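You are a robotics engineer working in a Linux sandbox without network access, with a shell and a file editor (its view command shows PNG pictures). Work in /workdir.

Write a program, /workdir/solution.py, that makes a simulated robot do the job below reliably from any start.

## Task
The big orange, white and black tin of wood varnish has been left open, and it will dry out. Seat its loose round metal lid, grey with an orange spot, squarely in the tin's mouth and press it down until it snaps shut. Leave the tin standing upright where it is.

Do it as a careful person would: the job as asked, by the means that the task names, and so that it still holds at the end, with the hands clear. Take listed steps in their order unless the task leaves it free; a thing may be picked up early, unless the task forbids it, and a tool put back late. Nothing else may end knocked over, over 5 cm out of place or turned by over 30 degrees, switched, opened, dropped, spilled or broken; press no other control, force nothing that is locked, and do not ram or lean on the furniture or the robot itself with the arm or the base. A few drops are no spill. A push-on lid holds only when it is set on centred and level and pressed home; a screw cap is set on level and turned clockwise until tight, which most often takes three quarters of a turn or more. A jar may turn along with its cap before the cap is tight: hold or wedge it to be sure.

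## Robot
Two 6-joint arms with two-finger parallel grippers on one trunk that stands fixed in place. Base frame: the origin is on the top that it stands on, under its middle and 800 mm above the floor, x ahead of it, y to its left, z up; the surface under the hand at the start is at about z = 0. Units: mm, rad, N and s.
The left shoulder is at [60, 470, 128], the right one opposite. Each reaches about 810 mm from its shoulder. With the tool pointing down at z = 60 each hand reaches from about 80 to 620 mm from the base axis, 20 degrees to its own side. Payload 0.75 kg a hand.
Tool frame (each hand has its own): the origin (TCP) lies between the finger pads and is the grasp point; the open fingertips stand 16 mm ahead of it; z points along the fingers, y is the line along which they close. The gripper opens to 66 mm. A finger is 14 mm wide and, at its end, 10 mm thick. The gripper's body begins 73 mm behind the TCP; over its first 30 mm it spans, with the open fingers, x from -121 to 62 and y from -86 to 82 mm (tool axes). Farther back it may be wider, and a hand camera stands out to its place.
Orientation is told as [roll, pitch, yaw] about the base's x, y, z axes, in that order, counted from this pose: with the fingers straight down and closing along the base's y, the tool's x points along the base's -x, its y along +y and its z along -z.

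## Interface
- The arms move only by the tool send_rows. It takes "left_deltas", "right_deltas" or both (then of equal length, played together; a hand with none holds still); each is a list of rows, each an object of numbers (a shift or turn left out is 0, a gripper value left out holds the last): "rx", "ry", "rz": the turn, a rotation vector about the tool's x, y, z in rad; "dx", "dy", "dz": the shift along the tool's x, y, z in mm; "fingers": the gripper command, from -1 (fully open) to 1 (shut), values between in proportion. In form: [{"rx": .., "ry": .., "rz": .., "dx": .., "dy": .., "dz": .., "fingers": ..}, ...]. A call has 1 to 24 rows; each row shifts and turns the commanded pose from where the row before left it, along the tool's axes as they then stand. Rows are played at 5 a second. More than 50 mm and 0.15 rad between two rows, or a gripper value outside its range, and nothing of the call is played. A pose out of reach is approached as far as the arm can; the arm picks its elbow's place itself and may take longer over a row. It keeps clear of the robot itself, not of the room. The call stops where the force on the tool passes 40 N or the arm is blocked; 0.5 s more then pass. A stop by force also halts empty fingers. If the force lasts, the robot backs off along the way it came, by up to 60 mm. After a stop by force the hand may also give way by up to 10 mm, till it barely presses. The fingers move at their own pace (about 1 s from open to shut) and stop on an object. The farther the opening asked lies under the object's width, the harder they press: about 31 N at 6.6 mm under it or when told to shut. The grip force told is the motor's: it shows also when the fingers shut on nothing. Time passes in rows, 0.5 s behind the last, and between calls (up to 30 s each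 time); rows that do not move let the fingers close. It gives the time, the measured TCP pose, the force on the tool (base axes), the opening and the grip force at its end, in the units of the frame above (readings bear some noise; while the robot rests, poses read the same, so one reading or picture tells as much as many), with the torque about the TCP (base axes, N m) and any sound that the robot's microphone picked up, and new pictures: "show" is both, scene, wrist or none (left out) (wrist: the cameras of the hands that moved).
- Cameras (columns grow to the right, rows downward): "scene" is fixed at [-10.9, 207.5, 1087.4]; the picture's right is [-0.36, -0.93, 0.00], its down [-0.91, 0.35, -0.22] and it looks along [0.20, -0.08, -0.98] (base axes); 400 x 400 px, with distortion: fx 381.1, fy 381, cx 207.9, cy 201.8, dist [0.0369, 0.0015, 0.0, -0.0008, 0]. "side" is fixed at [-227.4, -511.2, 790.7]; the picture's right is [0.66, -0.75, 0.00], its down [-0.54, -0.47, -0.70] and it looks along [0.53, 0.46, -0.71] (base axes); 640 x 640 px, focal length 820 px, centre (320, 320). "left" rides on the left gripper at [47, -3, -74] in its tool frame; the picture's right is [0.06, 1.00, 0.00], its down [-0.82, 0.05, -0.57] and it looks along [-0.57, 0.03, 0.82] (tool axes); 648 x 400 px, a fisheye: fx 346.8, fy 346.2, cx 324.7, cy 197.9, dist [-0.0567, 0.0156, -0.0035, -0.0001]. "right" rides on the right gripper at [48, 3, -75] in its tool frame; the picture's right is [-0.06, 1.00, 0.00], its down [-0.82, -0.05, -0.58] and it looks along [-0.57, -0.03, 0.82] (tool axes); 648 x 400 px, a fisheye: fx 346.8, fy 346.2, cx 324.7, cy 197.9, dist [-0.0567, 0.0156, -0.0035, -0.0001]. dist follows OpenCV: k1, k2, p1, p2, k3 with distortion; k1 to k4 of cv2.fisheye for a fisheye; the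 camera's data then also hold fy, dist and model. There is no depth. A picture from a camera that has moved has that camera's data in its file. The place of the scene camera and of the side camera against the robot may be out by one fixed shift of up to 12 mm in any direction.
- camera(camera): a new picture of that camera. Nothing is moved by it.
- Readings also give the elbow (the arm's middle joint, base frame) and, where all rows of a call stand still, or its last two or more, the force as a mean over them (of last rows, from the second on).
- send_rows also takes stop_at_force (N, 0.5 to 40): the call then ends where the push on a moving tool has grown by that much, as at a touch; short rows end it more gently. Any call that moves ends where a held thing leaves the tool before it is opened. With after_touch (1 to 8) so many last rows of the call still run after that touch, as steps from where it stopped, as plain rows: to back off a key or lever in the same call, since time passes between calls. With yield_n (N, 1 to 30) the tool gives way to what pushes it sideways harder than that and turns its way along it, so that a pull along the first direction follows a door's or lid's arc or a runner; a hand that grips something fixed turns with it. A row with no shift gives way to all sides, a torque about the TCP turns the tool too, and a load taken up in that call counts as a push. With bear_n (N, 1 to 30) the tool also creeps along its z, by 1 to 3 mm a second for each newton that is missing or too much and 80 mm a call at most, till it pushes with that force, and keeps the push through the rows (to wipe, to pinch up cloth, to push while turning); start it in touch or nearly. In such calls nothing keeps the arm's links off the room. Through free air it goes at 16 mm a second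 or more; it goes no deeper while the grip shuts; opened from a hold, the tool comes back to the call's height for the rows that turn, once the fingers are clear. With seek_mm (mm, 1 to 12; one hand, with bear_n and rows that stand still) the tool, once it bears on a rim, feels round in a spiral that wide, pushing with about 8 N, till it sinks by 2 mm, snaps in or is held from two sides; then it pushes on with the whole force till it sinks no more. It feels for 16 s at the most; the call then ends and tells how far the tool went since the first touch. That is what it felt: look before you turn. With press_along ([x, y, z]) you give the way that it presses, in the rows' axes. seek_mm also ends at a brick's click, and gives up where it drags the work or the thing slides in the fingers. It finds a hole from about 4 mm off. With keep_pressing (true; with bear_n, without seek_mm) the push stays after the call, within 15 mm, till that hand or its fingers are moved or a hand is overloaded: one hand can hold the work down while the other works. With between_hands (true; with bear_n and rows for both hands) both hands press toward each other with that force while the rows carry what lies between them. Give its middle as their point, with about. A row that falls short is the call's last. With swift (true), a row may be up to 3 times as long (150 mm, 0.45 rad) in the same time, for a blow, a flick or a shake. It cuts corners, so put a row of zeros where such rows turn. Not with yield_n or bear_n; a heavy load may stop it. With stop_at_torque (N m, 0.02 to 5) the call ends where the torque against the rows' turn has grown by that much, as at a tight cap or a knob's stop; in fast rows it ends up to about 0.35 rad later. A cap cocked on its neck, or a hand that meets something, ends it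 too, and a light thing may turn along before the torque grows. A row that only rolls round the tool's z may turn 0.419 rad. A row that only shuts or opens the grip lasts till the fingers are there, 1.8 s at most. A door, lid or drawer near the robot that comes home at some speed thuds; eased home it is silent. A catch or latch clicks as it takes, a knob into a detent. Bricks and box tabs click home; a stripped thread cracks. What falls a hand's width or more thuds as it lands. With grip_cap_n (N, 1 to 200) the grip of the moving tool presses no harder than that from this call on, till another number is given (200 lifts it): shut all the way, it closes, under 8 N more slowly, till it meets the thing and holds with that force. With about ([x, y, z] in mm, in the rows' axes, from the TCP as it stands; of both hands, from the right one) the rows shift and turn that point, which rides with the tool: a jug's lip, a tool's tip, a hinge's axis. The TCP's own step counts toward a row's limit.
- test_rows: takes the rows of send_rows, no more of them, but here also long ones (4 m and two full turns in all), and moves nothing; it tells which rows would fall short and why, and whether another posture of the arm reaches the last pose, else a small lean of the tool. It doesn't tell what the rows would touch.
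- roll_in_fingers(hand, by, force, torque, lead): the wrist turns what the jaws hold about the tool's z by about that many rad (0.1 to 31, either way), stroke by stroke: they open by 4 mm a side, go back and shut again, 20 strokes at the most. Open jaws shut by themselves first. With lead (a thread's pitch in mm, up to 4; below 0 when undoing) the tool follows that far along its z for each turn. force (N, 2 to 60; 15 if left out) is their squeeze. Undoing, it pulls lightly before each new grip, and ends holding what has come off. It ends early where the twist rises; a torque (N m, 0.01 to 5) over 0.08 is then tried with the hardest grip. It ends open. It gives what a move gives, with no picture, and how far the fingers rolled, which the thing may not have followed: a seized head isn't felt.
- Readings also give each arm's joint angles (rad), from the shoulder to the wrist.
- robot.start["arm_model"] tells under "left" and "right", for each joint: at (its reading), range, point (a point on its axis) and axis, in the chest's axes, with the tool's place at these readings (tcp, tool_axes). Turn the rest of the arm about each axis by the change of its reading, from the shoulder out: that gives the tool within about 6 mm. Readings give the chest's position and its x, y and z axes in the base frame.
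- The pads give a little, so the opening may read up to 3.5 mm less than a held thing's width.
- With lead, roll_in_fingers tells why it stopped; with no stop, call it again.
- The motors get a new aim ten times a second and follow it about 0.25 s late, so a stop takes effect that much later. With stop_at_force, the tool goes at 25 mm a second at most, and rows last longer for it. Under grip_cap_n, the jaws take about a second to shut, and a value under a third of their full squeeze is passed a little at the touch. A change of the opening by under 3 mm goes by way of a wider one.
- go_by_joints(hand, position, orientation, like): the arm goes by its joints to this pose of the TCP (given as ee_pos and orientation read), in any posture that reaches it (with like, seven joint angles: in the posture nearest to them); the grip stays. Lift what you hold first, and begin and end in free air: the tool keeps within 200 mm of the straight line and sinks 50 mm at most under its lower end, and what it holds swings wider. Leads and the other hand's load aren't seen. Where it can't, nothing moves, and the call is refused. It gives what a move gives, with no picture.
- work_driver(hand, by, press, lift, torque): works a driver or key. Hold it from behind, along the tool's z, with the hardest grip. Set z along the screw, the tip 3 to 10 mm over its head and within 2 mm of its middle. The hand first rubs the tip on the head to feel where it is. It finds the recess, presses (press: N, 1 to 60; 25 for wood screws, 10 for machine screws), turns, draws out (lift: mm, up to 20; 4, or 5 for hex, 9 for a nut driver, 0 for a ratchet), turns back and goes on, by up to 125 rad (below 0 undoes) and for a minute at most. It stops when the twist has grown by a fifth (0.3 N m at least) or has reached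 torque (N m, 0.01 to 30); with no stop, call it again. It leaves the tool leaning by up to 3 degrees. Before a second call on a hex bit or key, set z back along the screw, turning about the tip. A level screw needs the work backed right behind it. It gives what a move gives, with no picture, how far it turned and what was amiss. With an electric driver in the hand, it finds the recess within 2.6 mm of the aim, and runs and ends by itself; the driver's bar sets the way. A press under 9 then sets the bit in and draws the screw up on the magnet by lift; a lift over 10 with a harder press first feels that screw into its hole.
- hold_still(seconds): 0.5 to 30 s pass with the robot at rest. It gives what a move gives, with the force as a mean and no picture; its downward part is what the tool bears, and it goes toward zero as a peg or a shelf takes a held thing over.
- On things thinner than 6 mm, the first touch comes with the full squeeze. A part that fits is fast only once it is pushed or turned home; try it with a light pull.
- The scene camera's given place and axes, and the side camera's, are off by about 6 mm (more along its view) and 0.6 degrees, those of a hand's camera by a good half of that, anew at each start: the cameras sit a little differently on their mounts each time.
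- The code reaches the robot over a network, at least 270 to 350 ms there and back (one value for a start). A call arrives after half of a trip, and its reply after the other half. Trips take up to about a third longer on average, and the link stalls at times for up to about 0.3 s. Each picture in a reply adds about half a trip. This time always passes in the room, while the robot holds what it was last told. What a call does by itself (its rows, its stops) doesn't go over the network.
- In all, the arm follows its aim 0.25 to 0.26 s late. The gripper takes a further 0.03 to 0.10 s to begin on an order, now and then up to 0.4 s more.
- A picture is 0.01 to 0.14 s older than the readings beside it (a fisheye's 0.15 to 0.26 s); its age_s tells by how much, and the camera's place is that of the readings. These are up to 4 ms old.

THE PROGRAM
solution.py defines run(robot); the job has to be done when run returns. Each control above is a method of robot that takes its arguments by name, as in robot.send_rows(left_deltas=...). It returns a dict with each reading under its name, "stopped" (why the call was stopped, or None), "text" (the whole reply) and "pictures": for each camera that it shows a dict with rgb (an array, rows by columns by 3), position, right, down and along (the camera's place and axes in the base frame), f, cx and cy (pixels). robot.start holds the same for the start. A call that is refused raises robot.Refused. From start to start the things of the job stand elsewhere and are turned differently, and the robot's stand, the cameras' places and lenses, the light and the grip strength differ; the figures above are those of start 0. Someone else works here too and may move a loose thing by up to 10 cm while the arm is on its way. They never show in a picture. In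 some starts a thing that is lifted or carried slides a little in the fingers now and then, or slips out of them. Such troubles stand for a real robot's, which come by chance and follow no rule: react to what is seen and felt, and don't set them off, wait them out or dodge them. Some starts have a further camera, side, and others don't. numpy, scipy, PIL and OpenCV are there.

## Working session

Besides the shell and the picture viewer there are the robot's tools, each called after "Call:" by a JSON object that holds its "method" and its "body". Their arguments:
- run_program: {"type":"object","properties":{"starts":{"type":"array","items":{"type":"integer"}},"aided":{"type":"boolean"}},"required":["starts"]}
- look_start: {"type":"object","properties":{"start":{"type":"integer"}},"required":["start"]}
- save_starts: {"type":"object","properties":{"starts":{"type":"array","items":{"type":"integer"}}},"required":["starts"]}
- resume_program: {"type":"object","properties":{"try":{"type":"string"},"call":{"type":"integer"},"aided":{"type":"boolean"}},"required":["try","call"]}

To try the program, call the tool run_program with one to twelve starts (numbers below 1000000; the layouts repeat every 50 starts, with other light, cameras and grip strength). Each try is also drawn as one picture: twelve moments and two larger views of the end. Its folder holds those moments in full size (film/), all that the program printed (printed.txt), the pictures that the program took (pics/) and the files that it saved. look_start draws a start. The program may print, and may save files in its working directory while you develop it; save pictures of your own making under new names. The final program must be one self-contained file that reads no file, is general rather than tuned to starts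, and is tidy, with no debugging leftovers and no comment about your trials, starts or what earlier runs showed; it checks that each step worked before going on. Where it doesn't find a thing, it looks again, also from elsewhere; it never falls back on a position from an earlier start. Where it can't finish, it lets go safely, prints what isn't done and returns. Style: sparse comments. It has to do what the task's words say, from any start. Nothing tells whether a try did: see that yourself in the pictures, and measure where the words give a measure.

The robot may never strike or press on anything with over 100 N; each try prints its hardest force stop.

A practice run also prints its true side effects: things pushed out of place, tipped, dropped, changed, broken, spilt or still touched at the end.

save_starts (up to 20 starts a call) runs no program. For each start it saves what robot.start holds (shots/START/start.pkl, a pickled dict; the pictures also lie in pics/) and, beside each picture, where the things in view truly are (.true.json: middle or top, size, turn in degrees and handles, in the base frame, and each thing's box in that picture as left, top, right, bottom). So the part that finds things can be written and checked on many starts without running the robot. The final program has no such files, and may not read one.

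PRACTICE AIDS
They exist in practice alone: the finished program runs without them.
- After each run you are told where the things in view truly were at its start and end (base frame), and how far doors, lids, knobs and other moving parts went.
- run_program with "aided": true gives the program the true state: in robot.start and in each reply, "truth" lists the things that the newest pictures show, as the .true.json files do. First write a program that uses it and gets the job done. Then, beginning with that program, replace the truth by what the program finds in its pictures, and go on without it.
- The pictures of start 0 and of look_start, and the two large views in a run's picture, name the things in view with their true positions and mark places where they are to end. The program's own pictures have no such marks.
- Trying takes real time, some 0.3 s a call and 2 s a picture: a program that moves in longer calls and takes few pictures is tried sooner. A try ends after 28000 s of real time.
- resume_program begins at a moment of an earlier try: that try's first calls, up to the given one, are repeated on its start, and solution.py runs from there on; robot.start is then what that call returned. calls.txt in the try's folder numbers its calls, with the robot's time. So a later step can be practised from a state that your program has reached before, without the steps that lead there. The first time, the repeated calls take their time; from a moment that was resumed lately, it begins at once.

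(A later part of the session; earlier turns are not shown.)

```bash
cd /workdir; cat src/f_job.py
```

```text
def tin_room(points, top):
    """How far the nearest of some points is from the tin."""
    points = points.reshape(-1, 3) - top
    return np.maximum(np.hypot(points[:, 0], points[:, 1]) - TIN_R, points[:, 2]).min()


def held_at(point, place, R):
    """The pose that has a point of the tool at a place."""
    return place - R @ point, R


class Lever:
    """Poses for raising a flat lid about its foot, the edge that rests against the tin."""

    WIDTH = 48.0
    OUTER, BETWEEN, INNER = WIDTH / 2 + TIP_T, 0.0, -WIDTH / 2
    SPAN = 2 * LID_R

    def __init__(self, tin, toward, side):
        self.toward, self.side = toward, side
        self.foot = flat(tin) - toward * (TIN_R + 0.5)

    def pose(self, rise, lean, reach=SPAN, part=OUTER, push=0.0):
        R = frame(tipped(self.toward, lean), self.side * np.cross(UP, self.toward))
        place = self.foot + self.toward * push + reach * tipped(-self.toward, 90 + rise)
        return held_at(TIP + [0, self.side * part, 0], place, R)

    def arc(self, rises):
        """The outer corner of one finger pushes all the way, so that the lid stays clamped."""
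        knots = [0, 2, 15, 30, 45, 60]
        columns = [-4, -4, -4, -4, 5, 25], [104, 104, 104, 104, 103, 102], [7, 9, 14, 18, 19, 19]
        poses = []
        for rise in rises:
            lean, reach, push = (np.interp(rise, knots, column) for column in columns)
            poses.append(self.pose(rise, lean, reach, push=push))
        return poses

    def outline(self):
        return [self.pose(0, -4, self.SPAN + 15), self.pose(45, 5, push=19), self.pose(82, 48, push=15),
                self.pose(48, 44, self.SPAN - 22, self.INNER, 15)]

    def corner(self, pose, part=OUTER):
        return pose[0] + pose[1] @ (TIP + [0, self.side * part, 0]) - self.foot


class Job:
    BITE = 22.0  # how far the fingers reach in over the lid's edge
    PINCH = 24.0
    IN_PLACE = 8.0

    def __init__(self, robot):
        self.robot = robot
        self.arm, self.idle = Hand(robot, "right"), Hand(robot, "left")
        self.dice = np.random.default_rng(0)
        self.setbacks = self.drags = self.strokes = self.presses = self.returns = 0
        self.tin = self.home = self.hint = self.doubted = self.taken_at = None
        self.tables, self.tried = [], []
        self.scene_shift, self.astray = np.zeros(3), np.zeros(3)
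        self.pressed = self.shut = False
        self.nudged = 0  # how far the hand may have moved the tin since the last look
        self.spot_side = 1

    def room(self, points):
        return min((table.room(points) for table in self.tables), default=np.inf)

    def cost(self, poses, width):
        cost = self.arm.strain(poses, width)
        if np.isfinite(cost):
            points = self.arm.points(poses, width).reshape(-1, 3)
            cost += max(0, 20 - self.room(points[points[:, 2] < 20])) / 4
            cost += max(0, 10 - self.room(points[points[:, 2] < 60])) / 8
        return cost + 0.1 * np.linalg.norm(self.arm.ik(*poses[0]) - self.arm.aim)

    def best(self, plans, purpose):
        """The cheapest of some (cost, plan) pairs; after setbacks the choice varies."""
        plans = [(cost + 0.15 * self.setbacks * self.dice.random(), plan) for cost, plan in plans if np.isfinite(cost)]
        if not plans:
            raise Setback(f"no way to {purpose}")
        return min(plans, key=lambda pair: pair[0])[1]

    def scene(self):
        return View(self.robot.camera(camera="scene")["pictures"]["scene"], self.scene_shift)

    def look(self, target, sights, across=None):
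        """Looks at a place along one of some (direction, distance) lines, the first being the best."""
        plans = []
        for rank, (direction, distance) in enumerate(sights):
            for roll in np.radians(np.arange(0, 360, 20)):
                pose = self.arm.aimed(target, direction, distance, roll)
                askew = 0 if across is None else abs(heading(roll) @ across) / 50
                plans.append((self.cost([pose], MAX_OPEN) + askew + 0.7 * rank, pose))
        if not any(np.isfinite(cost) for cost, _ in plans):
            return None
        self.arm.travel(*self.best(plans, "look"), width=MAX_OPEN, wait=2, show="wrist")
        return self.arm.view()

    def look_down(self, place, other=None):
        """Looks from above at a place, or at two."""
        other = place if other is None else other
        sights = [(-UP, 300), (-UP, 250), (tipped(unit(flat(place - self.arm.shoulder)), 20), 280)]
        view = self.look(flat(place + other) / 2 + UP * 60, sights, flat(other - place))
        if not view:
            raise Setback("no way to look from above")
        return view

    def look_from(self, azimuth, aside=0, slants=(35, 25)):
        sights = [(tipped(-heading(azimuth), slant), distance) for slant in slants for distance in (280, 230)]
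        return self.look(flat(self.tin) + heading(azimuth) * aside + UP * 70, sights)

    def note_tin(self, centre):
        """A move that the robot can't have caused gives the tin a new home."""
        centre = flat(centre) + UP * TIN_H
        if self.home is not None and apart(centre, self.tin) > 10 + self.nudged:
            self.home = self.home + centre - self.tin
        self.tin, self.nudged = centre, 0

    def scan(self):
        """With the hand out of the way, finds the tin, a hint of the lid and the bare table."""
        self.arm.travel(*self.arm.rest())
        view, middle = self.scene(), np.array([250, -100, TIN_H])
        tin = find_tin(view, middle, 400, 1, 0.01, False)[0] or find_tin(view, middle, 400, 1, 0.01)[0]
        places = [np.array([x, y, TIN_H]) for x in (170, 380) for y in (-250, -70, 110)]
        while not tin and places:
            place = places.pop(0)
            tin = find_tin(self.look_down(place), place, 160, 36, 0.1)[0]
        if not tin:
            raise Setback("the tin is nowhere to be seen")
        self.note_tin(tin.centre)
        lid = find_lying(view, self.tin, 320, 1, 0.01)
        self.hint = lid.centre if lid else None
        self.tables[:1] = [Table(view, self.tin, lid)]

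    def prepare(self):
        """Clears the other hand away, and calibrates the working arm on the tin."""
        arm = self.arm
        self.idle.travel(*self.idle.rest())
        self.scan()
        covered = bool(find_tin(self.look_down(self.tin), self.tin, 66, 36, 0.1)[1])
        replies = [arm.reply]
        for azimuth in np.radians([75, 15, -45, 135, 45, 105]) * np.sign(arm.shoulder[1]):
            if len(replies) < 4 and self.look_from(azimuth):
                replies.append(arm.reply)
        arm.find_mount(replies)
        tin = self.tin
        for lift, lean in ((36, 0.1), (12, 0.04), (12, 0.03)):
            tin, spread = arm.find_offsets(replies, tin, covered, lift, lean)
        if spread > 4 + self.setbacks:
            raise Setback("the looks at the tin don't agree")
        self.scene_shift = self.scene_shift + tin - self.tin
        self.hint = None if self.hint is None else self.hint + tin - self.tin
        self.tables[0].view.eye = self.tables[0].view.eye + tin - self.tin
        self.tin, self.home = tin, tin - self.astray

    def change_hands(self, reach):
        """Hands the work over if the tin is beyond a reach, and nearer to the other arm."""
        if apart(self.tin, self.arm.shoulder) < max(reach, apart(self.tin, self.idle.shoulder) + 10):
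            return False
        self.arm, self.idle = self.idle, self.arm
        self.astray, self.home = self.tin - self.home, None
        return True

    def survey(self):
        """A fresh look at the tin and the lid. Returns the lid."""
        lid = self.find_from_above()
        if not lid:
            self.scan()
            lid = self.find_from_above() or self.look_around()
        if not lid:
            raise Setback("the lid is nowhere to be seen")
        self.hint = lid.centre
        return lid

    def find_from_above(self):
        view = self.look_down(self.tin, self.hint)
        tin, lid = find_tin(view, self.tin, 110, 12, 0.04)
        if not tin:
            return None
        self.note_tin(tin.centre)
        if not lid:
            lid = find_lying(view, tin.centre, 300, 12, 0.02)
            if lid:
                self.tables.append(Table(view, tin.centre, lid, 15))
        return lid and lid._replace(centre=flat(lid.centre) + UP * (FACE_Z + TIN_H * is_on_tin(lid)))

    def find_from_side(self, azimuth):
        view = self.look_from(azimuth, 45, (35, 25, 15, 5))
        if not view:
            return None
        tin = find_tin(view, self.tin, 25, 12, 0.04, False)[0]
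        top = tin.centre if tin and abs(tin.centre[2] - TIN_H) < 8 else self.tin
        lid = find_leaning(view, top, LID_FACE) or find_lying(view, top, 300, 12, 0.02)
        lid = lid or find_leaning(view, top, LEANING_BACK)
        return lid and lid._replace(centre=lid.centre + self.tin - top)

    def look_around(self):
        for azimuth in np.radians([-20, 50, -85, 115, -150]):
            lid = self.find_from_side(azimuth)
            if lid and is_leaning(lid):
                return self.find_from_side(bearing(lid.normal)) or lid
            if lid:
                self.hint = lid.centre
                return self.find_from_above()
        return None

    def tin_moved(self):
        tin = find_tin(self.scene(), self.tin, 110, 1, 0.01, False)[0]
        return bool(tin) and apart(tin.centre, self.tin) > 15

    def look_close(self, lid, pose, width):
        """Finds the lid from the posture that will touch it. A doubt calls for a fresh look, once for each place."""
        self.arm.travel(*pose, width=width, wait=2, show="wrist")
        found = find_again(self.arm.view(), lid)
        doubt = not found or apart(found.centre, lid.centre) > 12 or (lid.centre[2] < 20 and self.tin_moved())
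        if doubt and (self.doubted is None or apart(self.doubted, lid.centre) > 4):
            self.doubted = lid.centre
            raise Setback("the close look doesn't show things where they were")
        self.doubted = None
        return found or lid

    def levers(self, azimuth):
        for side in (1, -1):
            lever = Lever(self.tin, -heading(azimuth), side)
            yield self.cost(lever.outline(), Lever.WIDTH), lever

    def round_tin(self, lid, azimuth):
        """The way for a flat lid's middle to a place next to the tin."""
        start, away = bearing(lid.centre - self.tin), apart(lid.centre, self.tin)
        swing = wrapped(azimuth - start)
        steps = np.linspace(0, 1, int((abs(swing) * 130 + abs(away - 110)) / 8) + 2)
        bulge = min(1, abs(swing)) * max(0, 130 - away)
        return [flat(self.tin) + heading(start + swing * s) * (away + (110 - away) * s + bulge * np.sin(np.pi * s))
                for s in steps], swing

    def take_flat(self, lid):
        """Raises the lid where it lies if that is a good place for it, or else draws it to one."""
        start, away = bearing(lid.centre - self.tin), apart(lid.centre, self.tin)
        plans = []
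        for azimuth in start + np.radians(np.arange(-170, 180, 10)):
            way, swing = self.round_tin(lid, azimuth)
            cost, lever = min(self.levers(azimuth), key=lambda pair: pair[0])
            cost += sum(np.clip(2.5 - 6 * apart(lever.toward, other), 0, 2) for other in self.tried)
            ready = abs(swing) < 0.01 and away < 122
            if not ready:
                room = self.room(np.array(way[1:])) - LID_R
                cost += 1 + abs(swing) + np.clip(8 - room, 0, 30) / 6
            plans.append((cost, (ready, lever, way)))
        ready, lever, way = self.best(plans, "raise the lid")
        if ready:
            self.raise_flat(lid, lever)
        else:
            self.drag(lid, [place + UP * LID_T for place in way])

    def drag(self, lid, way):
        """Presses the shut fingers on the lid and draws it along a way."""
        arm, plans = self.arm, []
        outs = [unit(flat(place - self.tin)) for place in way]
        for lean in (0, 12, 24):
            for roll in np.radians(np.arange(0, 360, 30)):
                turns = [frame(tipped(-out, lean), turn(UP * roll) @ out) for out in outs]
                poses = [held_at(TIP, place, R) for place, R in zip(way, turns)]
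                poses = [(p + UP * (LID_T - low), R) for (p, R), low in zip(poses, arm.points(poses, 0)[..., 2].min(1))]
                if tin_room(arm.points(poses, 0), self.tin) > 12:
                    plans.append((self.cost(poses[::4] + poses[-1:], 0) + lean / 40, poses))
        poses = self.best(plans, "draw the lid along")
        fix = self.land(lid, *poses[0], 3)
        self.drags += 1
        fix = fix - UP * arm.stride() * min(1 + 0.6 * self.drags, 2.5)
        arm.follow([(p + fix, R) for p, R in poses], touching=True)
        arm.shift(UP * 30, step=10)
        self.hint = way[-1]

    def land(self, lid, p, R, force):
        """Presses the shut fingers on the lid with some force. Returns how far that is from the planned place."""
        fix = self.look_close(lid, (p - R[:, 2] * 120, R), 0).centre - lid.centre
        self.arm.move(p + fix + UP * 9, step=7)
        self.nudged = 35
        self.arm.bear_down(self.arm.touch_down(25) + force)
        return self.arm.goal()[0] - p

    def raise_flat(self, lid, lever):
        """Swings the lid up against the tin, lets it sink back onto the other finger and grips it."""
        arm = self.arm
        landing = apart(lid.centre, self.tin) - TIN_R + LID_R + 8
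        p, R = lever.pose(0, -4, landing)
        fix = self.look_close(lid, (p + UP * 85 + lever.toward * 30, R), Lever.WIDTH).centre - lid.centre
        lever.foot = lever.foot + fix
        arm.move(p + fix + UP * 40, R, step=10)
        arm.move(p + fix + UP * 9, R, step=7)
        arm.touch_down(20)
        arm.relax()
        lever.foot[2] += lever.corner(arm.pose())[2]
        self.tried.append(lever.toward)
        self.nudged = 35
        arm.move(*lever.arc([0])[0], step=4, touching=True)
        arm.follow(lever.arc(np.interp(np.arange(1, 13), [0, 4, 8, 12], [0, 2, 15, 30])), touching=True)
        corner = lever.corner(arm.pose())
        slid = corner @ lever.toward + np.sqrt(Lever.SPAN ** 2 - corner[2] ** 2) + 1.5
        arm.follow(lever.arc(np.linspace(32.5, 60, 12)), touching=True)
        lever.foot = lever.foot + lever.toward * slid
        reach = min(np.linalg.norm(lever.corner(arm.pose())), Lever.SPAN) - 2.5
        arm.follow([lever.pose(60 + 22 * s, 25 + 21 * s, reach) for s in np.arange(1, 9) / 8])
        for _ in range(2):
            arm.move(*lever.pose(65, 48, Lever.SPAN + 1, Lever.BETWEEN), step=4, wait=1)
        arm.move(*lever.pose(48, 44, Lever.SPAN - self.BITE, Lever.INNER), step=5)
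        arm.move(*lever.pose(48, 42, Lever.SPAN - self.BITE, Lever.BETWEEN), step=5, width=0, wait=4, touching=True)
        self.lift(UP * 40 - lever.toward * 30, lever.side if lid.edges is LID_FACE else -lever.side,
                  TIP + [0, 0, LID_R - self.BITE])

    def pinch(self, lid, top, side, flip, entry, pitch, splay):
        """Poses to look at a leaning lid, to start, to meet its edge and to grip it; and its middle in the hand."""
        level = unit(np.cross(UP, lid.normal))
        edge, back = (side * level * np.cos(a) + np.cross(lid.normal, level) * np.sin(a)
                      for a in np.radians([entry, pitch]))
        z = -back * np.cos(np.radians(splay)) - lid.normal * np.sin(np.radians(splay))
        R = frame(z, flip * np.cross(lid.normal, back))
        p = lid.centre + edge * LID_R + lid.normal * 3 - R @ TIP
        grip = p + z * self.BITE
        ease = np.clip(3 - tin_room(grip + hand_points(self.PINCH) @ R.T, top), 0, 12) * 1.3
        reach = self.BITE * back - LID_R * edge
        poses = [(p - z * 30 + lid.normal * 75, R), (p - z * 20, R), (p, R), (grip + lid.normal * ease, R)]
        return poses, TIP + [reach @ R[:, 0], 0, -reach @ back], ease

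    def take_leaning(self, lid):
        """Pinches a leaning lid by its side, where the tin curves away behind it."""
        arm, plans = self.arm, []
        for plan in itertools.product((1, -1), (1, -1), (20, 30, 40), (40, 50, 60, 70), (0, 10, 20)):
            poses, _, ease = self.pinch(lid, self.tin, *plan)
            entry, pitch, splay = plan[2:]
            room = tin_room(arm.points(poses[2:3], self.PINCH), self.tin)
            if room > 2 and pitch - entry <= 40 and arm.points(poses, self.PINCH)[..., 2].min() > 30:
                cost = max(0, 7 - room) / 3 + ease / 6 + splay / 20 + (pitch - entry) / 40
                plans.append((cost + self.cost(poses, self.PINCH), plan))
        plan = self.best(plans, "pinch the lid")
        found = self.look_close(lid, self.pinch(lid, self.tin, *plan)[0][0], self.PINCH)
        (_, start, edge, grip), middle, _ = self.pinch(found, self.tin + found.centre - lid.centre, *plan)
        arm.move(start[0] - start[1][:, 2] * 10, start[1], step=15)
        arm.move(*start, step=5)
        self.nudged = 35
        arm.follow(arm.line(*edge, step=6) + arm.line(*grip, step=5, start=edge), touching=True)
        arm.grip(0)
        side = np.sign(grip[1][:, 1] @ lid.normal)
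        self.lift(UP * 25 + flat(lid.normal) * 30, side if lid.edges is LID_FACE else -side, middle)

    def lift(self, by, spot_side, middle):
        self.taken_at = self.arm.goal()
        self.arm.shift(by, step=8, wait=1)
        if not self.arm.holds():
            raise Setback("the fingers didn't get the lid")
        self.spot_side = spot_side
        self.arm.load = middle + ring(LID_R, 0, ANY).at[:, [0, 2, 1]]

    def lay_pose(self, top, out, pitch):
        """Holds the lid just over the rim, as near the middle as the lower finger allows."""
        z = tipped(-out, 90 - pitch)
        R = frame(z, self.spot_side * np.cross(UP, z))
        middle = self.arm.load.mean(0)
        jut, edge = unit(flat(R @ (TIP - middle))), (self.arm.load - middle) @ R.T
        fingers = np.vstack([hand_points(width) for width in (4, 20, 36)]) @ R.T
        for offset in range(10, 46):
            over_rim = np.linalg.norm(edge + jut * offset, axis=1) > MOUTH_R - 3
            p = top + jut * offset + UP * (LID_T / 2 + 2.5 - edge[over_rim, 2].min()) - R @ middle
            if tin_room(p + fingers, top) > 10:
                break
        return p, R

    def lay(self):
        """Lays the held lid on the tin, spot up and jutting out toward the hand."""
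        arm, plans = self.arm, []
        for azimuth in np.radians(np.arange(0, 360, 15)):
            for pitch in (13, 17, 21):
                p, R = self.lay_pose(self.tin, heading(azimuth), pitch)
                hover = arm.fk(arm.nearest(p + heading(azimuth) * 60 + UP * 110 + R[:, 0] * 17, R, 0.05))
                cost = self.cost([hover, (p, R)], 54) + pitch / 8
                if np.isfinite(cost):
                    cost += self.awkward(p + R @ arm.load.mean(0) - self.tin) / 2
                    plans.append((cost, (hover, heading(azimuth), pitch)))
        hover, out, pitch = self.best(plans, "lay the lid on")
        arm.travel(*hover, wait=2, show="wrist")
        p, R = arm.pose()
        tin = find_tin(arm.view().without(p + arm.load @ R.T, 6), self.tin, 120, 12, 0.04, False)[0]
        if not tin:
            self.scan()
        if not tin or not arm.holds():
            raise Setback("the tin isn't where it was" if arm.holds() else "the lid has slipped out")
        self.note_tin(tin.centre)
        p, R = self.lay_pose(tin.centre, out, pitch)
        arm.move(p + UP * 30, R, step=15)
        self.nudged, self.hint = 35, None
        for _ in range(3):
            arm.move(p + UP * 12, step=6)
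            arm.move(p, step=4, wait=1, touching=True)
            height = arm.pose()[0][2]
            arm.grip(20)
            if arm.pose()[0][2] < height + 2.5:
                return self.let_go(out)
            arm.grip(0)  # the lower finger met the rim
            arm.shift(UP * 12, step=6, touching=True)
            p = p + out * 7
        raise Setback("the rim is in the fingers' way")

    def let_go(self, out):
        self.arm.load = self.arm.load[:0]
        for width in (36, 52):
            self.arm.grip(width)
        self.arm.shift(out * 40, step=8)

    def stroke(self, penalty, start, end, width):
        return penalty + self.cost([(start[0] + UP * 45, start[1]), start, end], width), (start, end)

    def push(self, lid, start, end, width):
        """Pushes from one pose to another, at the height of the rim."""
        arm, (p, R), end = self.arm, start, end[0]
        fix = self.look_close(lid, held_at(TIP, lid.centre - R[:, 2] * 110, R), width).centre - lid.centre
        arm.move(p + fix + UP * 45, R, step=20)
        arm.move(p + fix, step=10)
        self.nudged, self.hint = apart(p, end), None
        ahead = unit(end - p)
        arm.move(end + fix, step=3, wait=1, touching=True)
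        arm.shift(ahead * np.clip(arm.lag() @ ahead, 0, 8), step=3, wait=1, touching=True)
        arm.shift(-ahead * 18, step=4)

    def squarings(self, jut):
        """Strokes in which the open fingers push a jutting lid until both meet the tin.

        They rise, and the fingertips lead, so that the lid isn't pressed down yet. Less lead brings it farther in.
        """
        meet, clear = np.sqrt(TIN_R ** 2 - (MAX_OPEN / 2) ** 2), np.hypot(*jut[:2]) + 14
        for swerve, flip in itertools.product((0, -0.3, 0.3, -0.6, 0.6), (1, -1)):
            out = heading(bearing(jut) + swerve)
            R = frame(tipped(-out, max(9 - 2 * self.strokes, 3)), flip * out)
            p, R = held_at([1 - 5 * flip, 0, TIP_Z], self.tin + out * meet - UP * 9, R)
            start, end = p + (out - UP / 6) * clear, p - (out - UP / 6) * 4
            yield self.stroke(4 * abs(swerve) + 0.3 * (flip < 0), (start, R), (end, R), MAX_OPEN)

    def awkward(self, jut):
        return min(6, *(cost for cost, _ in self.squarings(jut)))

    def centre(self, lid):
        """Squares the lid with the rim, or first draws it over to a side where that can be done."""
        jut = flat(lid.centre - self.tin)
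        if self.awkward(jut) < 6:
            self.push(lid, *self.best(self.squarings(jut), "centre the lid"), MAX_OPEN)
            self.strokes += 1
            return
        way = min((heading(angle) * 14 for angle in np.arange(12) * np.pi / 6), key=self.awkward) - jut
        self.land(lid, *self.upright(self.tin - way / 2 + UP * FACE_Z), 3)
        self.arm.shift(way - UP, step=5, touching=True)
        self.arm.shift(UP * 35, step=6)

    def upright(self, place):
        poses = [held_at(TIP, place, frame(-UP, heading(roll))) for roll in np.arange(12) * np.pi / 6]
        return self.best([(self.cost([pose], 0), pose) for pose in poses], "press on the lid")

    def press(self, lid):
        """Presses the lid home. With no snap heard, wipes over it: the next look shows if it is still loose."""
        arm = self.arm
        self.land(lid, *self.upright(lid.centre), min(18 + 4 * self.presses, 28))
        arm.follow([], wait=3)
        self.presses += 1
        if "snap" not in arm.heard:
            start = arm.pose()[0]
            while apart(arm.pose()[0], start) < 10:
                if apart(arm.goal()[0], start) > 30:
                    raise Setback("the fingers are stuck on the lid")
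                arm.shift(heading(0) * 6, step=2, touching=True)
        self.pressed = True
        arm.shift(UP * 35, step=6)

    def put_back(self, lid):
        """The shut fingers slide the tin back to where it stood."""
        way, plans = self.home - self.tin, []
        for swerve, roll, lean in itertools.product((0, -0.35, 0.35, -0.7, 0.7), np.arange(4) * np.pi / 2, (0, 12)):
            ahead = heading(bearing(way) + swerve)
            R = frame(tipped(-ahead, lean), turn(UP * roll) @ ahead)
            p, R = held_at(TIP, self.tin - ahead * (TIN_R + 6 + lean / 4) - UP * 14, R)
            start, end = p - ahead * 17, p + ahead * (way @ ahead)
            plans.append(self.stroke(5 * abs(swerve) + lean / 12, (start, R), (end, R), 0))
        self.returns += 1
        self.push(lid, *self.best(plans, "slide the tin back"), 0)

    def step(self):
        """Does the next thing that the job needs. Returns True when nothing is left to do."""
        if self.home is None:
            self.prepare()
        if self.carries():
            self.lay()
            return False
        lid = self.survey()
        offset = apart(lid.centre, self.tin)
        self.shut = self.pressed = self.pressed and is_on_tin(lid) and offset < 6
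        if self.change_hands(480 if is_on_tin(lid) else 600):
            return False
        if not is_on_tin(lid):
            self.take_leaning(lid) if is_leaning(lid) else self.take_flat(lid)
        elif not self.shut and offset > 2.4:
            self.centre(lid)
        elif not self.shut:
            self.press(lid)
        elif apart(self.tin, self.home) > self.IN_PLACE and self.returns < 5:
            self.put_back(lid)
        else:
            return True
        return False

    def carries(self):
        if not self.arm.holds():
            self.arm.load = self.arm.load[:0]
        return len(self.arm.load) > 0

    def back_off(self):
        if self.arm.lacking(self.arm.goal()) > 5:
            self.arm.shift(-self.arm.goal()[1][:, 2] * 35 + UP * 8, step=8, touching=True)

    def withdraw(self):
        """Puts the lid back if it is still in the fingers, and takes the hand away."""
        if self.carries():
            p, R = self.taken_at
            self.arm.travel(p, R)
            self.arm.grip(20)
            self.let_go(-R[:, 2])
        self.arm.travel(*self.arm.rest())

    def attempt(self, action):
        try:
            return action()
        except Setback as setback:
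            print(f"Setback: {setback}")
            self.setbacks += 1
            if action != self.back_off:
                self.attempt(self.back_off)
            return False

    def do(self):
        for _ in range(30):
            if self.attempt(self.step) or self.setbacks > 7:
                break
        self.attempt(self.withdraw)
        astray = np.linalg.norm(self.astray if self.home is None else self.tin - self.home)
        print("The lid is shut." if self.shut else "Not done: the lid is not shut on the tin.")
        if astray > self.IN_PLACE:
            print(f"Not done: the tin stands about {astray:.0f} mm from where it stood.")


def run(robot):
    Job(robot).do()
```

```bash
cd /workdir; ls runs | tail -30; ls runs/039_start22222
```

```text
035_start21019
035_start21145
036_start20739
036_start20844
037_start306
037_start308
037_start322
037_start344
037_start349
037_start356
037_start358
037_start372
038_start406
038_start408
038_start422
038_start444
038_start449
038_start456
039_start22006
039_start22108
039_start22222
039_start22344
039_start22449
039_start22505
039_start22621
039_start22712
039_start22833
039_start22942
039_start23043
039_start23111
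calls.txt
film
film.png
log.pkl
pics
printed.txt
solution.py
stages.txt
```

```bash
cd /workdir; cat src/a_geo.py src/b_arm.py
```

```text
"""Shuts an open tin of varnish with its push-on lid.

The lid is wider than the gripper opens, so it is gripped by its edge: a leaning lid as it stands, a flat one after
it has been swung up against the tin. It is laid on the rim, squared with the open fingers and pressed home.
Each step is chosen from a fresh look, which also checks the step before.
"""
import copy
import itertools
from collections import namedtuple

import cv2
import numpy as np
from scipy.optimize import least_squares
from scipy.spatial.transform import Rotation

UP = np.array([0.0, 0.0, 1.0])
TIN_R, TIN_H = 53.0, 117.0
LID_R, LID_T = 52.0, 4.0
SPOT_R, EDGE_R, FACE_Z = 16.3, 49.9, 3.0
MOUTH_R, RIM_R, BODY_R, FOOT_R = 45.7, 53.2, 51.9, 52.0
BAND_Z = -3.8
TIP_X, TIP_Z, TIP_T = 3.5, 17.0, 8.3
TIP = np.array([TIP_X, 0, TIP_Z])
MAX_OPEN = 66.0
POST_R, POST_SLANT = 55.0, 0.33  # the camera post between the arms leans back
SAFE_Z = 160.0


class Setback(Exception):
    """A step did not go as planned; the job goes on from a fresh look."""


def unit(v):
    v = np.asarray(v, float)
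    return v / np.linalg.norm(v)


def flat(v):
    return np.array([v[0], v[1], 0.0])


def heading(angle):
    return np.array([np.cos(angle), np.sin(angle), 0.0])


def bearing(v):
    return np.arctan2(v[1], v[0])


def wrapped(angle):
    return (angle + np.pi) % (2 * np.pi) - np.pi


def apart(a, b):
    return float(np.hypot(a[0] - b[0], a[1] - b[1]))


def turn(vector):
    return Rotation.from_rotvec(vector).as_matrix()


def turn_of(R):
    return Rotation.from_matrix(R).as_rotvec()


def frame(z, x):
    z = unit(z)
    x = unit(np.asarray(x, float) - z * np.dot(x, z))
    return np.column_stack([x, np.cross(z, x), z])


def facing(normal):
    """The smallest turn that takes the vertical to a normal."""
    x, y, z = normal
    k = 1 / (1 + z)
    return np.array([[1 - k * x * x, -k * x * y, x], [-k * x * y, 1 - k * y * y, y], [-x, -y, z]])


def tipped(direction, degrees):
    """Straight down, swung toward a level direction."""
    a = np.radians(degrees)
    return direction * np.sin(a) - UP * np.cos(a)


def block(xs, ys, zs):
    axes = [np.linspace(a, b, int((b - a) / 25) + 2) for a, b in (xs, ys, zs)]
    return np.stack(np.meshgrid(*axes), -1).reshape(-1, 3)


HAND_BODY = np.vstack([
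    block((-38, 38), (-86, 86), (-100, -73)),
    block((35, 62), (-14, 14), (-90, -62)),
    block((-121, -40), (-25, 25), (-140, -85)),
    block((-35, 35), (-35, 35), (-260, -100)),
])


def hand_points(width):
    fingers = [(x, side * y, TIP_Z - d)
               for d in (0, 8, 16, 28, 42, 57, 75) for side in (-1, 1)
               for x in (-2 - 0.17 * d, TIP_X, 9 + 0.33 * d)
               for y in (width / 2, width / 2 + TIP_T + 0.47 * min(d, 57))]
    return np.vstack([fingers, HAND_BODY])


class Arm:
    """One arm: its kinematics, and moves that allow for the lag of its joints."""

    PLAY = np.array([3.5, 17.5, 9.0, 4.0, 5.0, 4.5]) / 1000
    LOW = np.array([-2.9, -1.55, -1.2, -2.98, 0.15, -2.98])
    HIGH = np.array([2.9, 1.35, 1.25, 2.98, 2.16, 2.98])
    FLANGE = np.array([[0.0, 0, 1], [0, 1, 0], [-1, 0, 0]])

    def __init__(self, robot, side):
        self.robot, self.side, self.reply = robot, side, robot.start
        model = robot.start["arm_model"][side]
        joints = np.array(model["point"])
        self.shoulder = joints[1] + robot.start["chest position"]
        self.upper = np.linalg.norm(joints[3] - joints[1])
        self.fore = np.linalg.norm(joints[5] - joints[3])
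        self.hand = np.linalg.norm(model["tcp"] - joints[5])
        self.offset = np.zeros(6)  # the true joint angles less those read
        self.bias = np.zeros(6)
        self.width = MAX_OPEN
        self.heard = ""
        self.anchor()

    def anchor(self):
        self.sent = self.told(self.reply)
        self.aim = self.joints()
        self.slack = np.zeros(6)

    def read(self, name):
        return self.reply[f"{self.side}_{name}"]

    def told(self, reply):
        R = Rotation.from_euler("xyz", reply[f"{self.side}_orientation"]).as_matrix()
        return np.array(reply[f"{self.side}_ee_pos"], float), R @ np.diag([-1.0, 1, -1])

    def joints(self, reply=None):
        return self.ik(*self.told(reply or self.reply)) + self.offset

    def pose(self, reply=None):
        return self.fk(self.joints(reply))

    def goal(self):
        return self.fk(self.aim)

    def links(self, q):
        swing = turn([0, 0, q[0]])
        elbow = self.shoulder + swing @ turn([0, q[1], 0])[:, 2] * self.upper
        fore = swing @ turn([0, q[1] + q[2], 0])
        R = fore @ Rotation.from_euler("XYX", q[3:]).as_matrix() @ self.FLANGE
        return elbow, elbow + fore[:, 0] * self.fore, R

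    def fk(self, q):
        _, wrist, R = self.links(q)
        return wrist + R[:, 2] * self.hand, R

    def ik(self, p, R):
        a, b = self.upper, self.fore
        w = p - R[:, 2] * self.hand - self.shoulder
        d = np.clip(np.linalg.norm(w), 20, a + b - 0.01)
        q0 = bearing(w)
        q1 = np.arctan2(np.hypot(w[0], w[1]), w[2]) - np.arccos((a * a + d * d - b * b) / (2 * a * d))
        q2 = np.arcsin((a * a + b * b - d * d) / (2 * a * b))
        G = (turn([0, 0, q0]) @ turn([0, q1 + q2, 0])).T @ R @ self.FLANGE.T
        bend = np.arccos(np.clip(G[0, 0], -1, 1))
        return np.array([q0, q1, q2, np.arctan2(G[1, 0], -G[2, 0]), bend, np.arctan2(G[0, 1], G[0, 2])])

    def margin(self, q):
        both = np.array([q, q - self.offset])
        return min((both - self.LOW).min(), (self.HIGH - both).min())

    def nearest(self, p, R, spare=0.0, like=0.0):
        """The joints for a pose; where they run out, the tool tilts instead."""
        low, high = self.LOW + self.offset.clip(0) + spare, self.HIGH + self.offset.clip(None, 0) - spare
        for _ in range(6):
            q = np.clip(like + wrapped(self.ik(p, R) - like), low, high)
            R = self.fk(q)[1]
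        return q

    def rows_to(self, p, R):
        q = self.nearest(p, R, like=self.aim)
        self.slack = np.clip(self.slack + (q - self.aim) / 0.0005, -1, 1)
        self.aim = q
        p, R = self.fk(q - self.offset + self.PLAY * self.slack + self.bias)
        p0, R0 = self.sent
        spin = turn_of(R0.T @ R)
        n = int(max(np.linalg.norm(p - p0) / 49, np.linalg.norm(spin) / 0.148)) + 1
        self.sent = p, R
        rows = []
        for k in range(n):
            step = np.r_[(R0 @ turn(spin * k / n)).T @ (p - p0) / n, spin / n]
            rows.append(dict(zip(("dx", "dy", "dz", "rx", "ry", "rz"), map(float, step))))
        return rows

    def follow(self, poses, width=None, wait=0, touching=False, show=None, **options):
        """Plays poses, one a row. Moves in free air teach the bias of the joints."""
        rows = [row for p, R in poses for row in self.rows_to(p, R)]
        rows += [{"dx": 0.0} for _ in range(wait)]
        if width is not None:
            self.width = width
            rows[0]["fingers"] = float(1 - 2 * width / MAX_OPEN)
        while rows:
            part, rows = rows[:24], rows[24:]
            if show and not rows:
                options["show"] = show
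            try:
                self.reply = self.robot.send_rows(**{f"{self.side}_deltas": part}, **options)
            except self.robot.Refused as refusal:
                self.anchor()
                raise Setback(f"a move was refused: {refusal}")
            self.heard += str(self.reply.get("heard") or "")
            if self.reply["stopped"] or "out of reach" in self.reply["text"]:
                self.anchor()
                raise Setback(f"the arm was stopped: {self.reply['stopped'] or 'out of reach'}")
        if poses and not touching:
            self.bias = np.clip(self.bias + 0.7 * (self.aim - self.joints()), -0.03, 0.03)

    def line(self, p, R=None, step=30.0, start=None):
        p0, R0 = start or self.goal()
        spin = turn_of(R0.T @ (R0 if R is None else R))
        n = int(max(np.linalg.norm(p - p0) / step, np.linalg.norm(spin) / min(0.12, step / 100))) + 1
        return [(p0 + (p - p0) * k / n, R0 @ turn(spin * k / n)) for k in range(1, n + 1)]

    def move(self, p, R=None, step=30.0, **options):
        self.follow(self.line(np.asarray(p, float), R, step), **options)

    def shift(self, by, step=30.0, **options):
        self.move(self.goal()[0] + by, None, step, **options)

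    def grip(self, width, **options):
        rows = int(abs(width - self.read("opening")) / 13) + 3
        self.follow([], width=width, wait=rows, **options)

    def lag(self):
        return self.goal()[0] - self.pose()[0]

    def stride(self):
        """A step down that adds a few newtons to a touch, by how much the arm gives in this posture."""
        elbow, wrist, _ = self.links(self.aim)
        levers = [apart(self.goal()[0], joint) for joint in (self.shoulder, elbow, wrist)]
        return float(np.clip(np.square(levers) @ (2.8 / np.array([265e3, 227e3, 37e3])), 1.0, 2.1))

    def touch_down(self, reach):
        """Sinks in short steps until the tool rests on something. Returns the force read before that."""
        stride, lags, forces = self.stride(), [self.lag()[2]], [self.read("ft_force")[2]]
        for _ in range(int(reach / stride)):
            self.shift(-UP * stride, touching=True)
            lags.append(self.lag()[2])
            forces.append(self.read("ft_force")[2])
            unloaded, held_up = np.median(forces[:-1]), max(lags) - lags[-1] > 1.25 * stride
            if forces[-1] - unloaded > (3 if held_up else 7):
                return unloaded
        raise Setback("the fingers found nothing under them")

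    def bear_down(self, force):
        """Sinks on in short steps until the force reads that high."""
        for _ in range(16):
            if self.read("ft_force")[2] > force:
                return
            self.shift(-UP * 0.7 * self.stride(), touching=True)

    def relax(self):
        """Makes the place that the tool has come to its goal."""
        self.aim = self.ik(self.pose()[0], self.goal()[1])
```

```bash
cd /workdir; cat dev/xb.py; cat dev/spy.py; cat dev/sq.py; cat runs/038_start406/printed.txt | head -40
```

```text
LEAN=[12]
def strokes(self, jut, angles):
    meet, clear = np.sqrt(TIN_R ** 2 - (MAX_OPEN / 2) ** 2), np.hypot(*jut[:2]) + 14
    for a, flip in itertools.product(angles, (1,-1)):
        out = heading(a)
        p, R = held_at([-5*flip, 0, TIP_Z], self.tin + out * meet - UP * 11, frame(tipped(-out, LEAN[0]), flip * out))
        start, end = p + (out - UP / 6) * clear, p - (out - UP / 6) * 4
        c,plan=self.stroke(4*abs(wrapped(a-bearing(jut)))*(clear>22) + 0.3 * (flip < 0), (start, R), (end, R), MAX_OPEN)
        yield c+self.arm.strain([held_at(TIP,self.tin+jut-R[:,2]*110,R)],MAX_OPEN)+1.5*(out@(self.home-self.tin))/20,plan
def do(self):
    rng=np.random.default_rng(int(abs(self.robot.start['right_ee_pos'][0])*10+self.robot.start['right_ft_force'][0]*10+50))
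    self.prepare(); arm=self.arm; b=self.robot
    def tru():
        T,L=b.thing('wood varnish tin'),b.thing('lid'); return np.subtract(L['centre'],T['centre'])[:2]
    lid=self.survey(); out=[]
    for k in range(8):
        LEAN[0]=11 if k<7 else rng.choice([14,17,20])
        jut=flat(lid.centre-self.tin); t0=self.tin
        angles=bearing(jut)+np.array([0,-.3,.3,-.6,.6]) if np.linalg.norm(jut)>8 else np.arange(12)*np.pi/6+rng.random()
        start,end=self.best([(c+rng.random(),p) for c,p in strokes(self,jut,angles)],'x'); u=unit(flat(start[0]-end[0]))
        self.push(lid,start,end,MAX_OPEN); lid=self.survey(); d=lid.centre-self.tin
        out.append('%d%s %.1f,%.1f t%.0f%s'%(LEAN[0],'+-'[int(start[1][:,0]@u<0)],d@u,d@np.cross(UP,u),apart(t0,self.tin),'!'*bool(arm.heard)))
        if 'snap' in arm.heard: break
    print(' | '.join(out))
    before=tru(); was=arm.heard; arm.heard=''
    self.press(lid); lid=self.survey(); print('X press',was,before,'>',arm.heard,tru())
Job.do=do


import pickle, time, traceback
np.set_printoptions(precision=1, suppress=True, linewidth=200)
class Spy:
    def __init__(s,r): s.r=r; s.start=r.start; s.Refused=r.Refused; s.log=[r.start]; s.tags=[]; s.lines=[]
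    def __getattr__(s,n):
        def f(*a,**k):
            rep=getattr(s.r,n)(*a,**k); s.log.append(rep)
            if rep.get('stopped'): print('STOP',len(s.log)-1,rep['stopped'][:100]); s.lines.append('STOP %d %s'%(len(s.log)-1,rep['stopped'][:100]))
            if rep.get('heard'): s.lines.append('HEARD %d %s'%(len(s.log)-1,rep['heard']))
            return rep
        return f
    def thing(s,name):
        for rep in s.log[::-1]:
            for t in (rep.get('truth') or []):
                if t['name']==name: return t
def _wrap(name):
    f=getattr(Job,name)
    def g(self,*a,**k):
        b=self.robot; n0=len(b.log); r=None
        st=(self.arm.offset.copy(),self.arm.mount.copy(),self.tin,self.scene_shift.copy())
        try:
            r=f(self,*a,**k); return r
        finally:
            b.tags.append((name,n0,len(b.log)-1,st)); m=''
            T,L=b.thing('wood varnish tin'),b.thing('lid')
            if name=='prepare': m='off %s'%np.degrees(self.arm.offset)
            if name=='survey' and r:
                m='%s %s t%.0f home %s'%('F' if r.edges is LID_FACE else 'B',r.centre-flat(self.tin),np.degrees(np.arccos(r.normal[2])),(self.tin-self.home)[:2])
                if T and L: m+=' | %s t%d'%(np.array(L['centre'])-flat(T['centre']),L['tilt'])
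            if name=='look_close' and r: m='fix %s %.2f'%(r.centre-a[0].centre,r.score)
            if name in('raise_flat','take_leaning'): m='open %.1f'%self.arm.read('opening')
            b.lines.append('%s %d %s'%(name,len(b.log)-1,m))
    setattr(Job,name,g)
for _n in ('prepare','survey','look_close','drag','raise_flat','take_leaning','lay','centre','press','put_back'): _wrap(_n)
_run=run
def run(robot):
    b=Spy(robot)
    try: _run(b)
    except Exception: traceback.print_exc(limit=-4); print(traceback.format_exc(limit=-4))
    open('stages.txt','w').write('\n'.join(b.lines)+'\n'); print(' '.join(t[0][:4] for t in b.tags if t[0] not in('survey','look_close','prepare')))
    pickle.dump((b.log,b.tags),open('log.pkl','wb'))
import glob,re,sys,numpy as np
for f in sorted(sum([glob.glob('../runs/%s*/stages.txt'%a) for a in sys.argv[1:]],[])):
    seq=[];pend=False;home=''
    for l in open(f).read().splitlines():
        w=l.split()
        if not w: continue
        if w[0]=='HEARD': pend=True
        elif w[0]=='STOP': seq.append('STOP')
        elif w[0] in('centre','press','put_back','lay','drag','raise_flat','take_leaning'):
            seq.append(w[0][:2]+('!' if pend else '')); pend=False
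        elif w[0]=='survey':
            m=re.search(r'F \[\s*(\S+)\s+(\S+)\s+120',l)
            if m: seq.append('%.1f'%np.hypot(float(m[1]),float(m[2])))
    print(f.split('/')[2][9:],' '.join(seq))
11+ 2.3,0.9 t4 | 11+ -1.9,0.9 t3 | 11+ -1.2,0.9 t4 | 11+ 0.9,-0.9 t3 | 11+ 1.4,-0.7 t4 | 11+ 1.9,0.3 t3 | 11+ 0.9,1.7 t4 | 20- 2.4,-1.4 t5
X press  [ 3. -2.] >  [16.  3.]
pres
```

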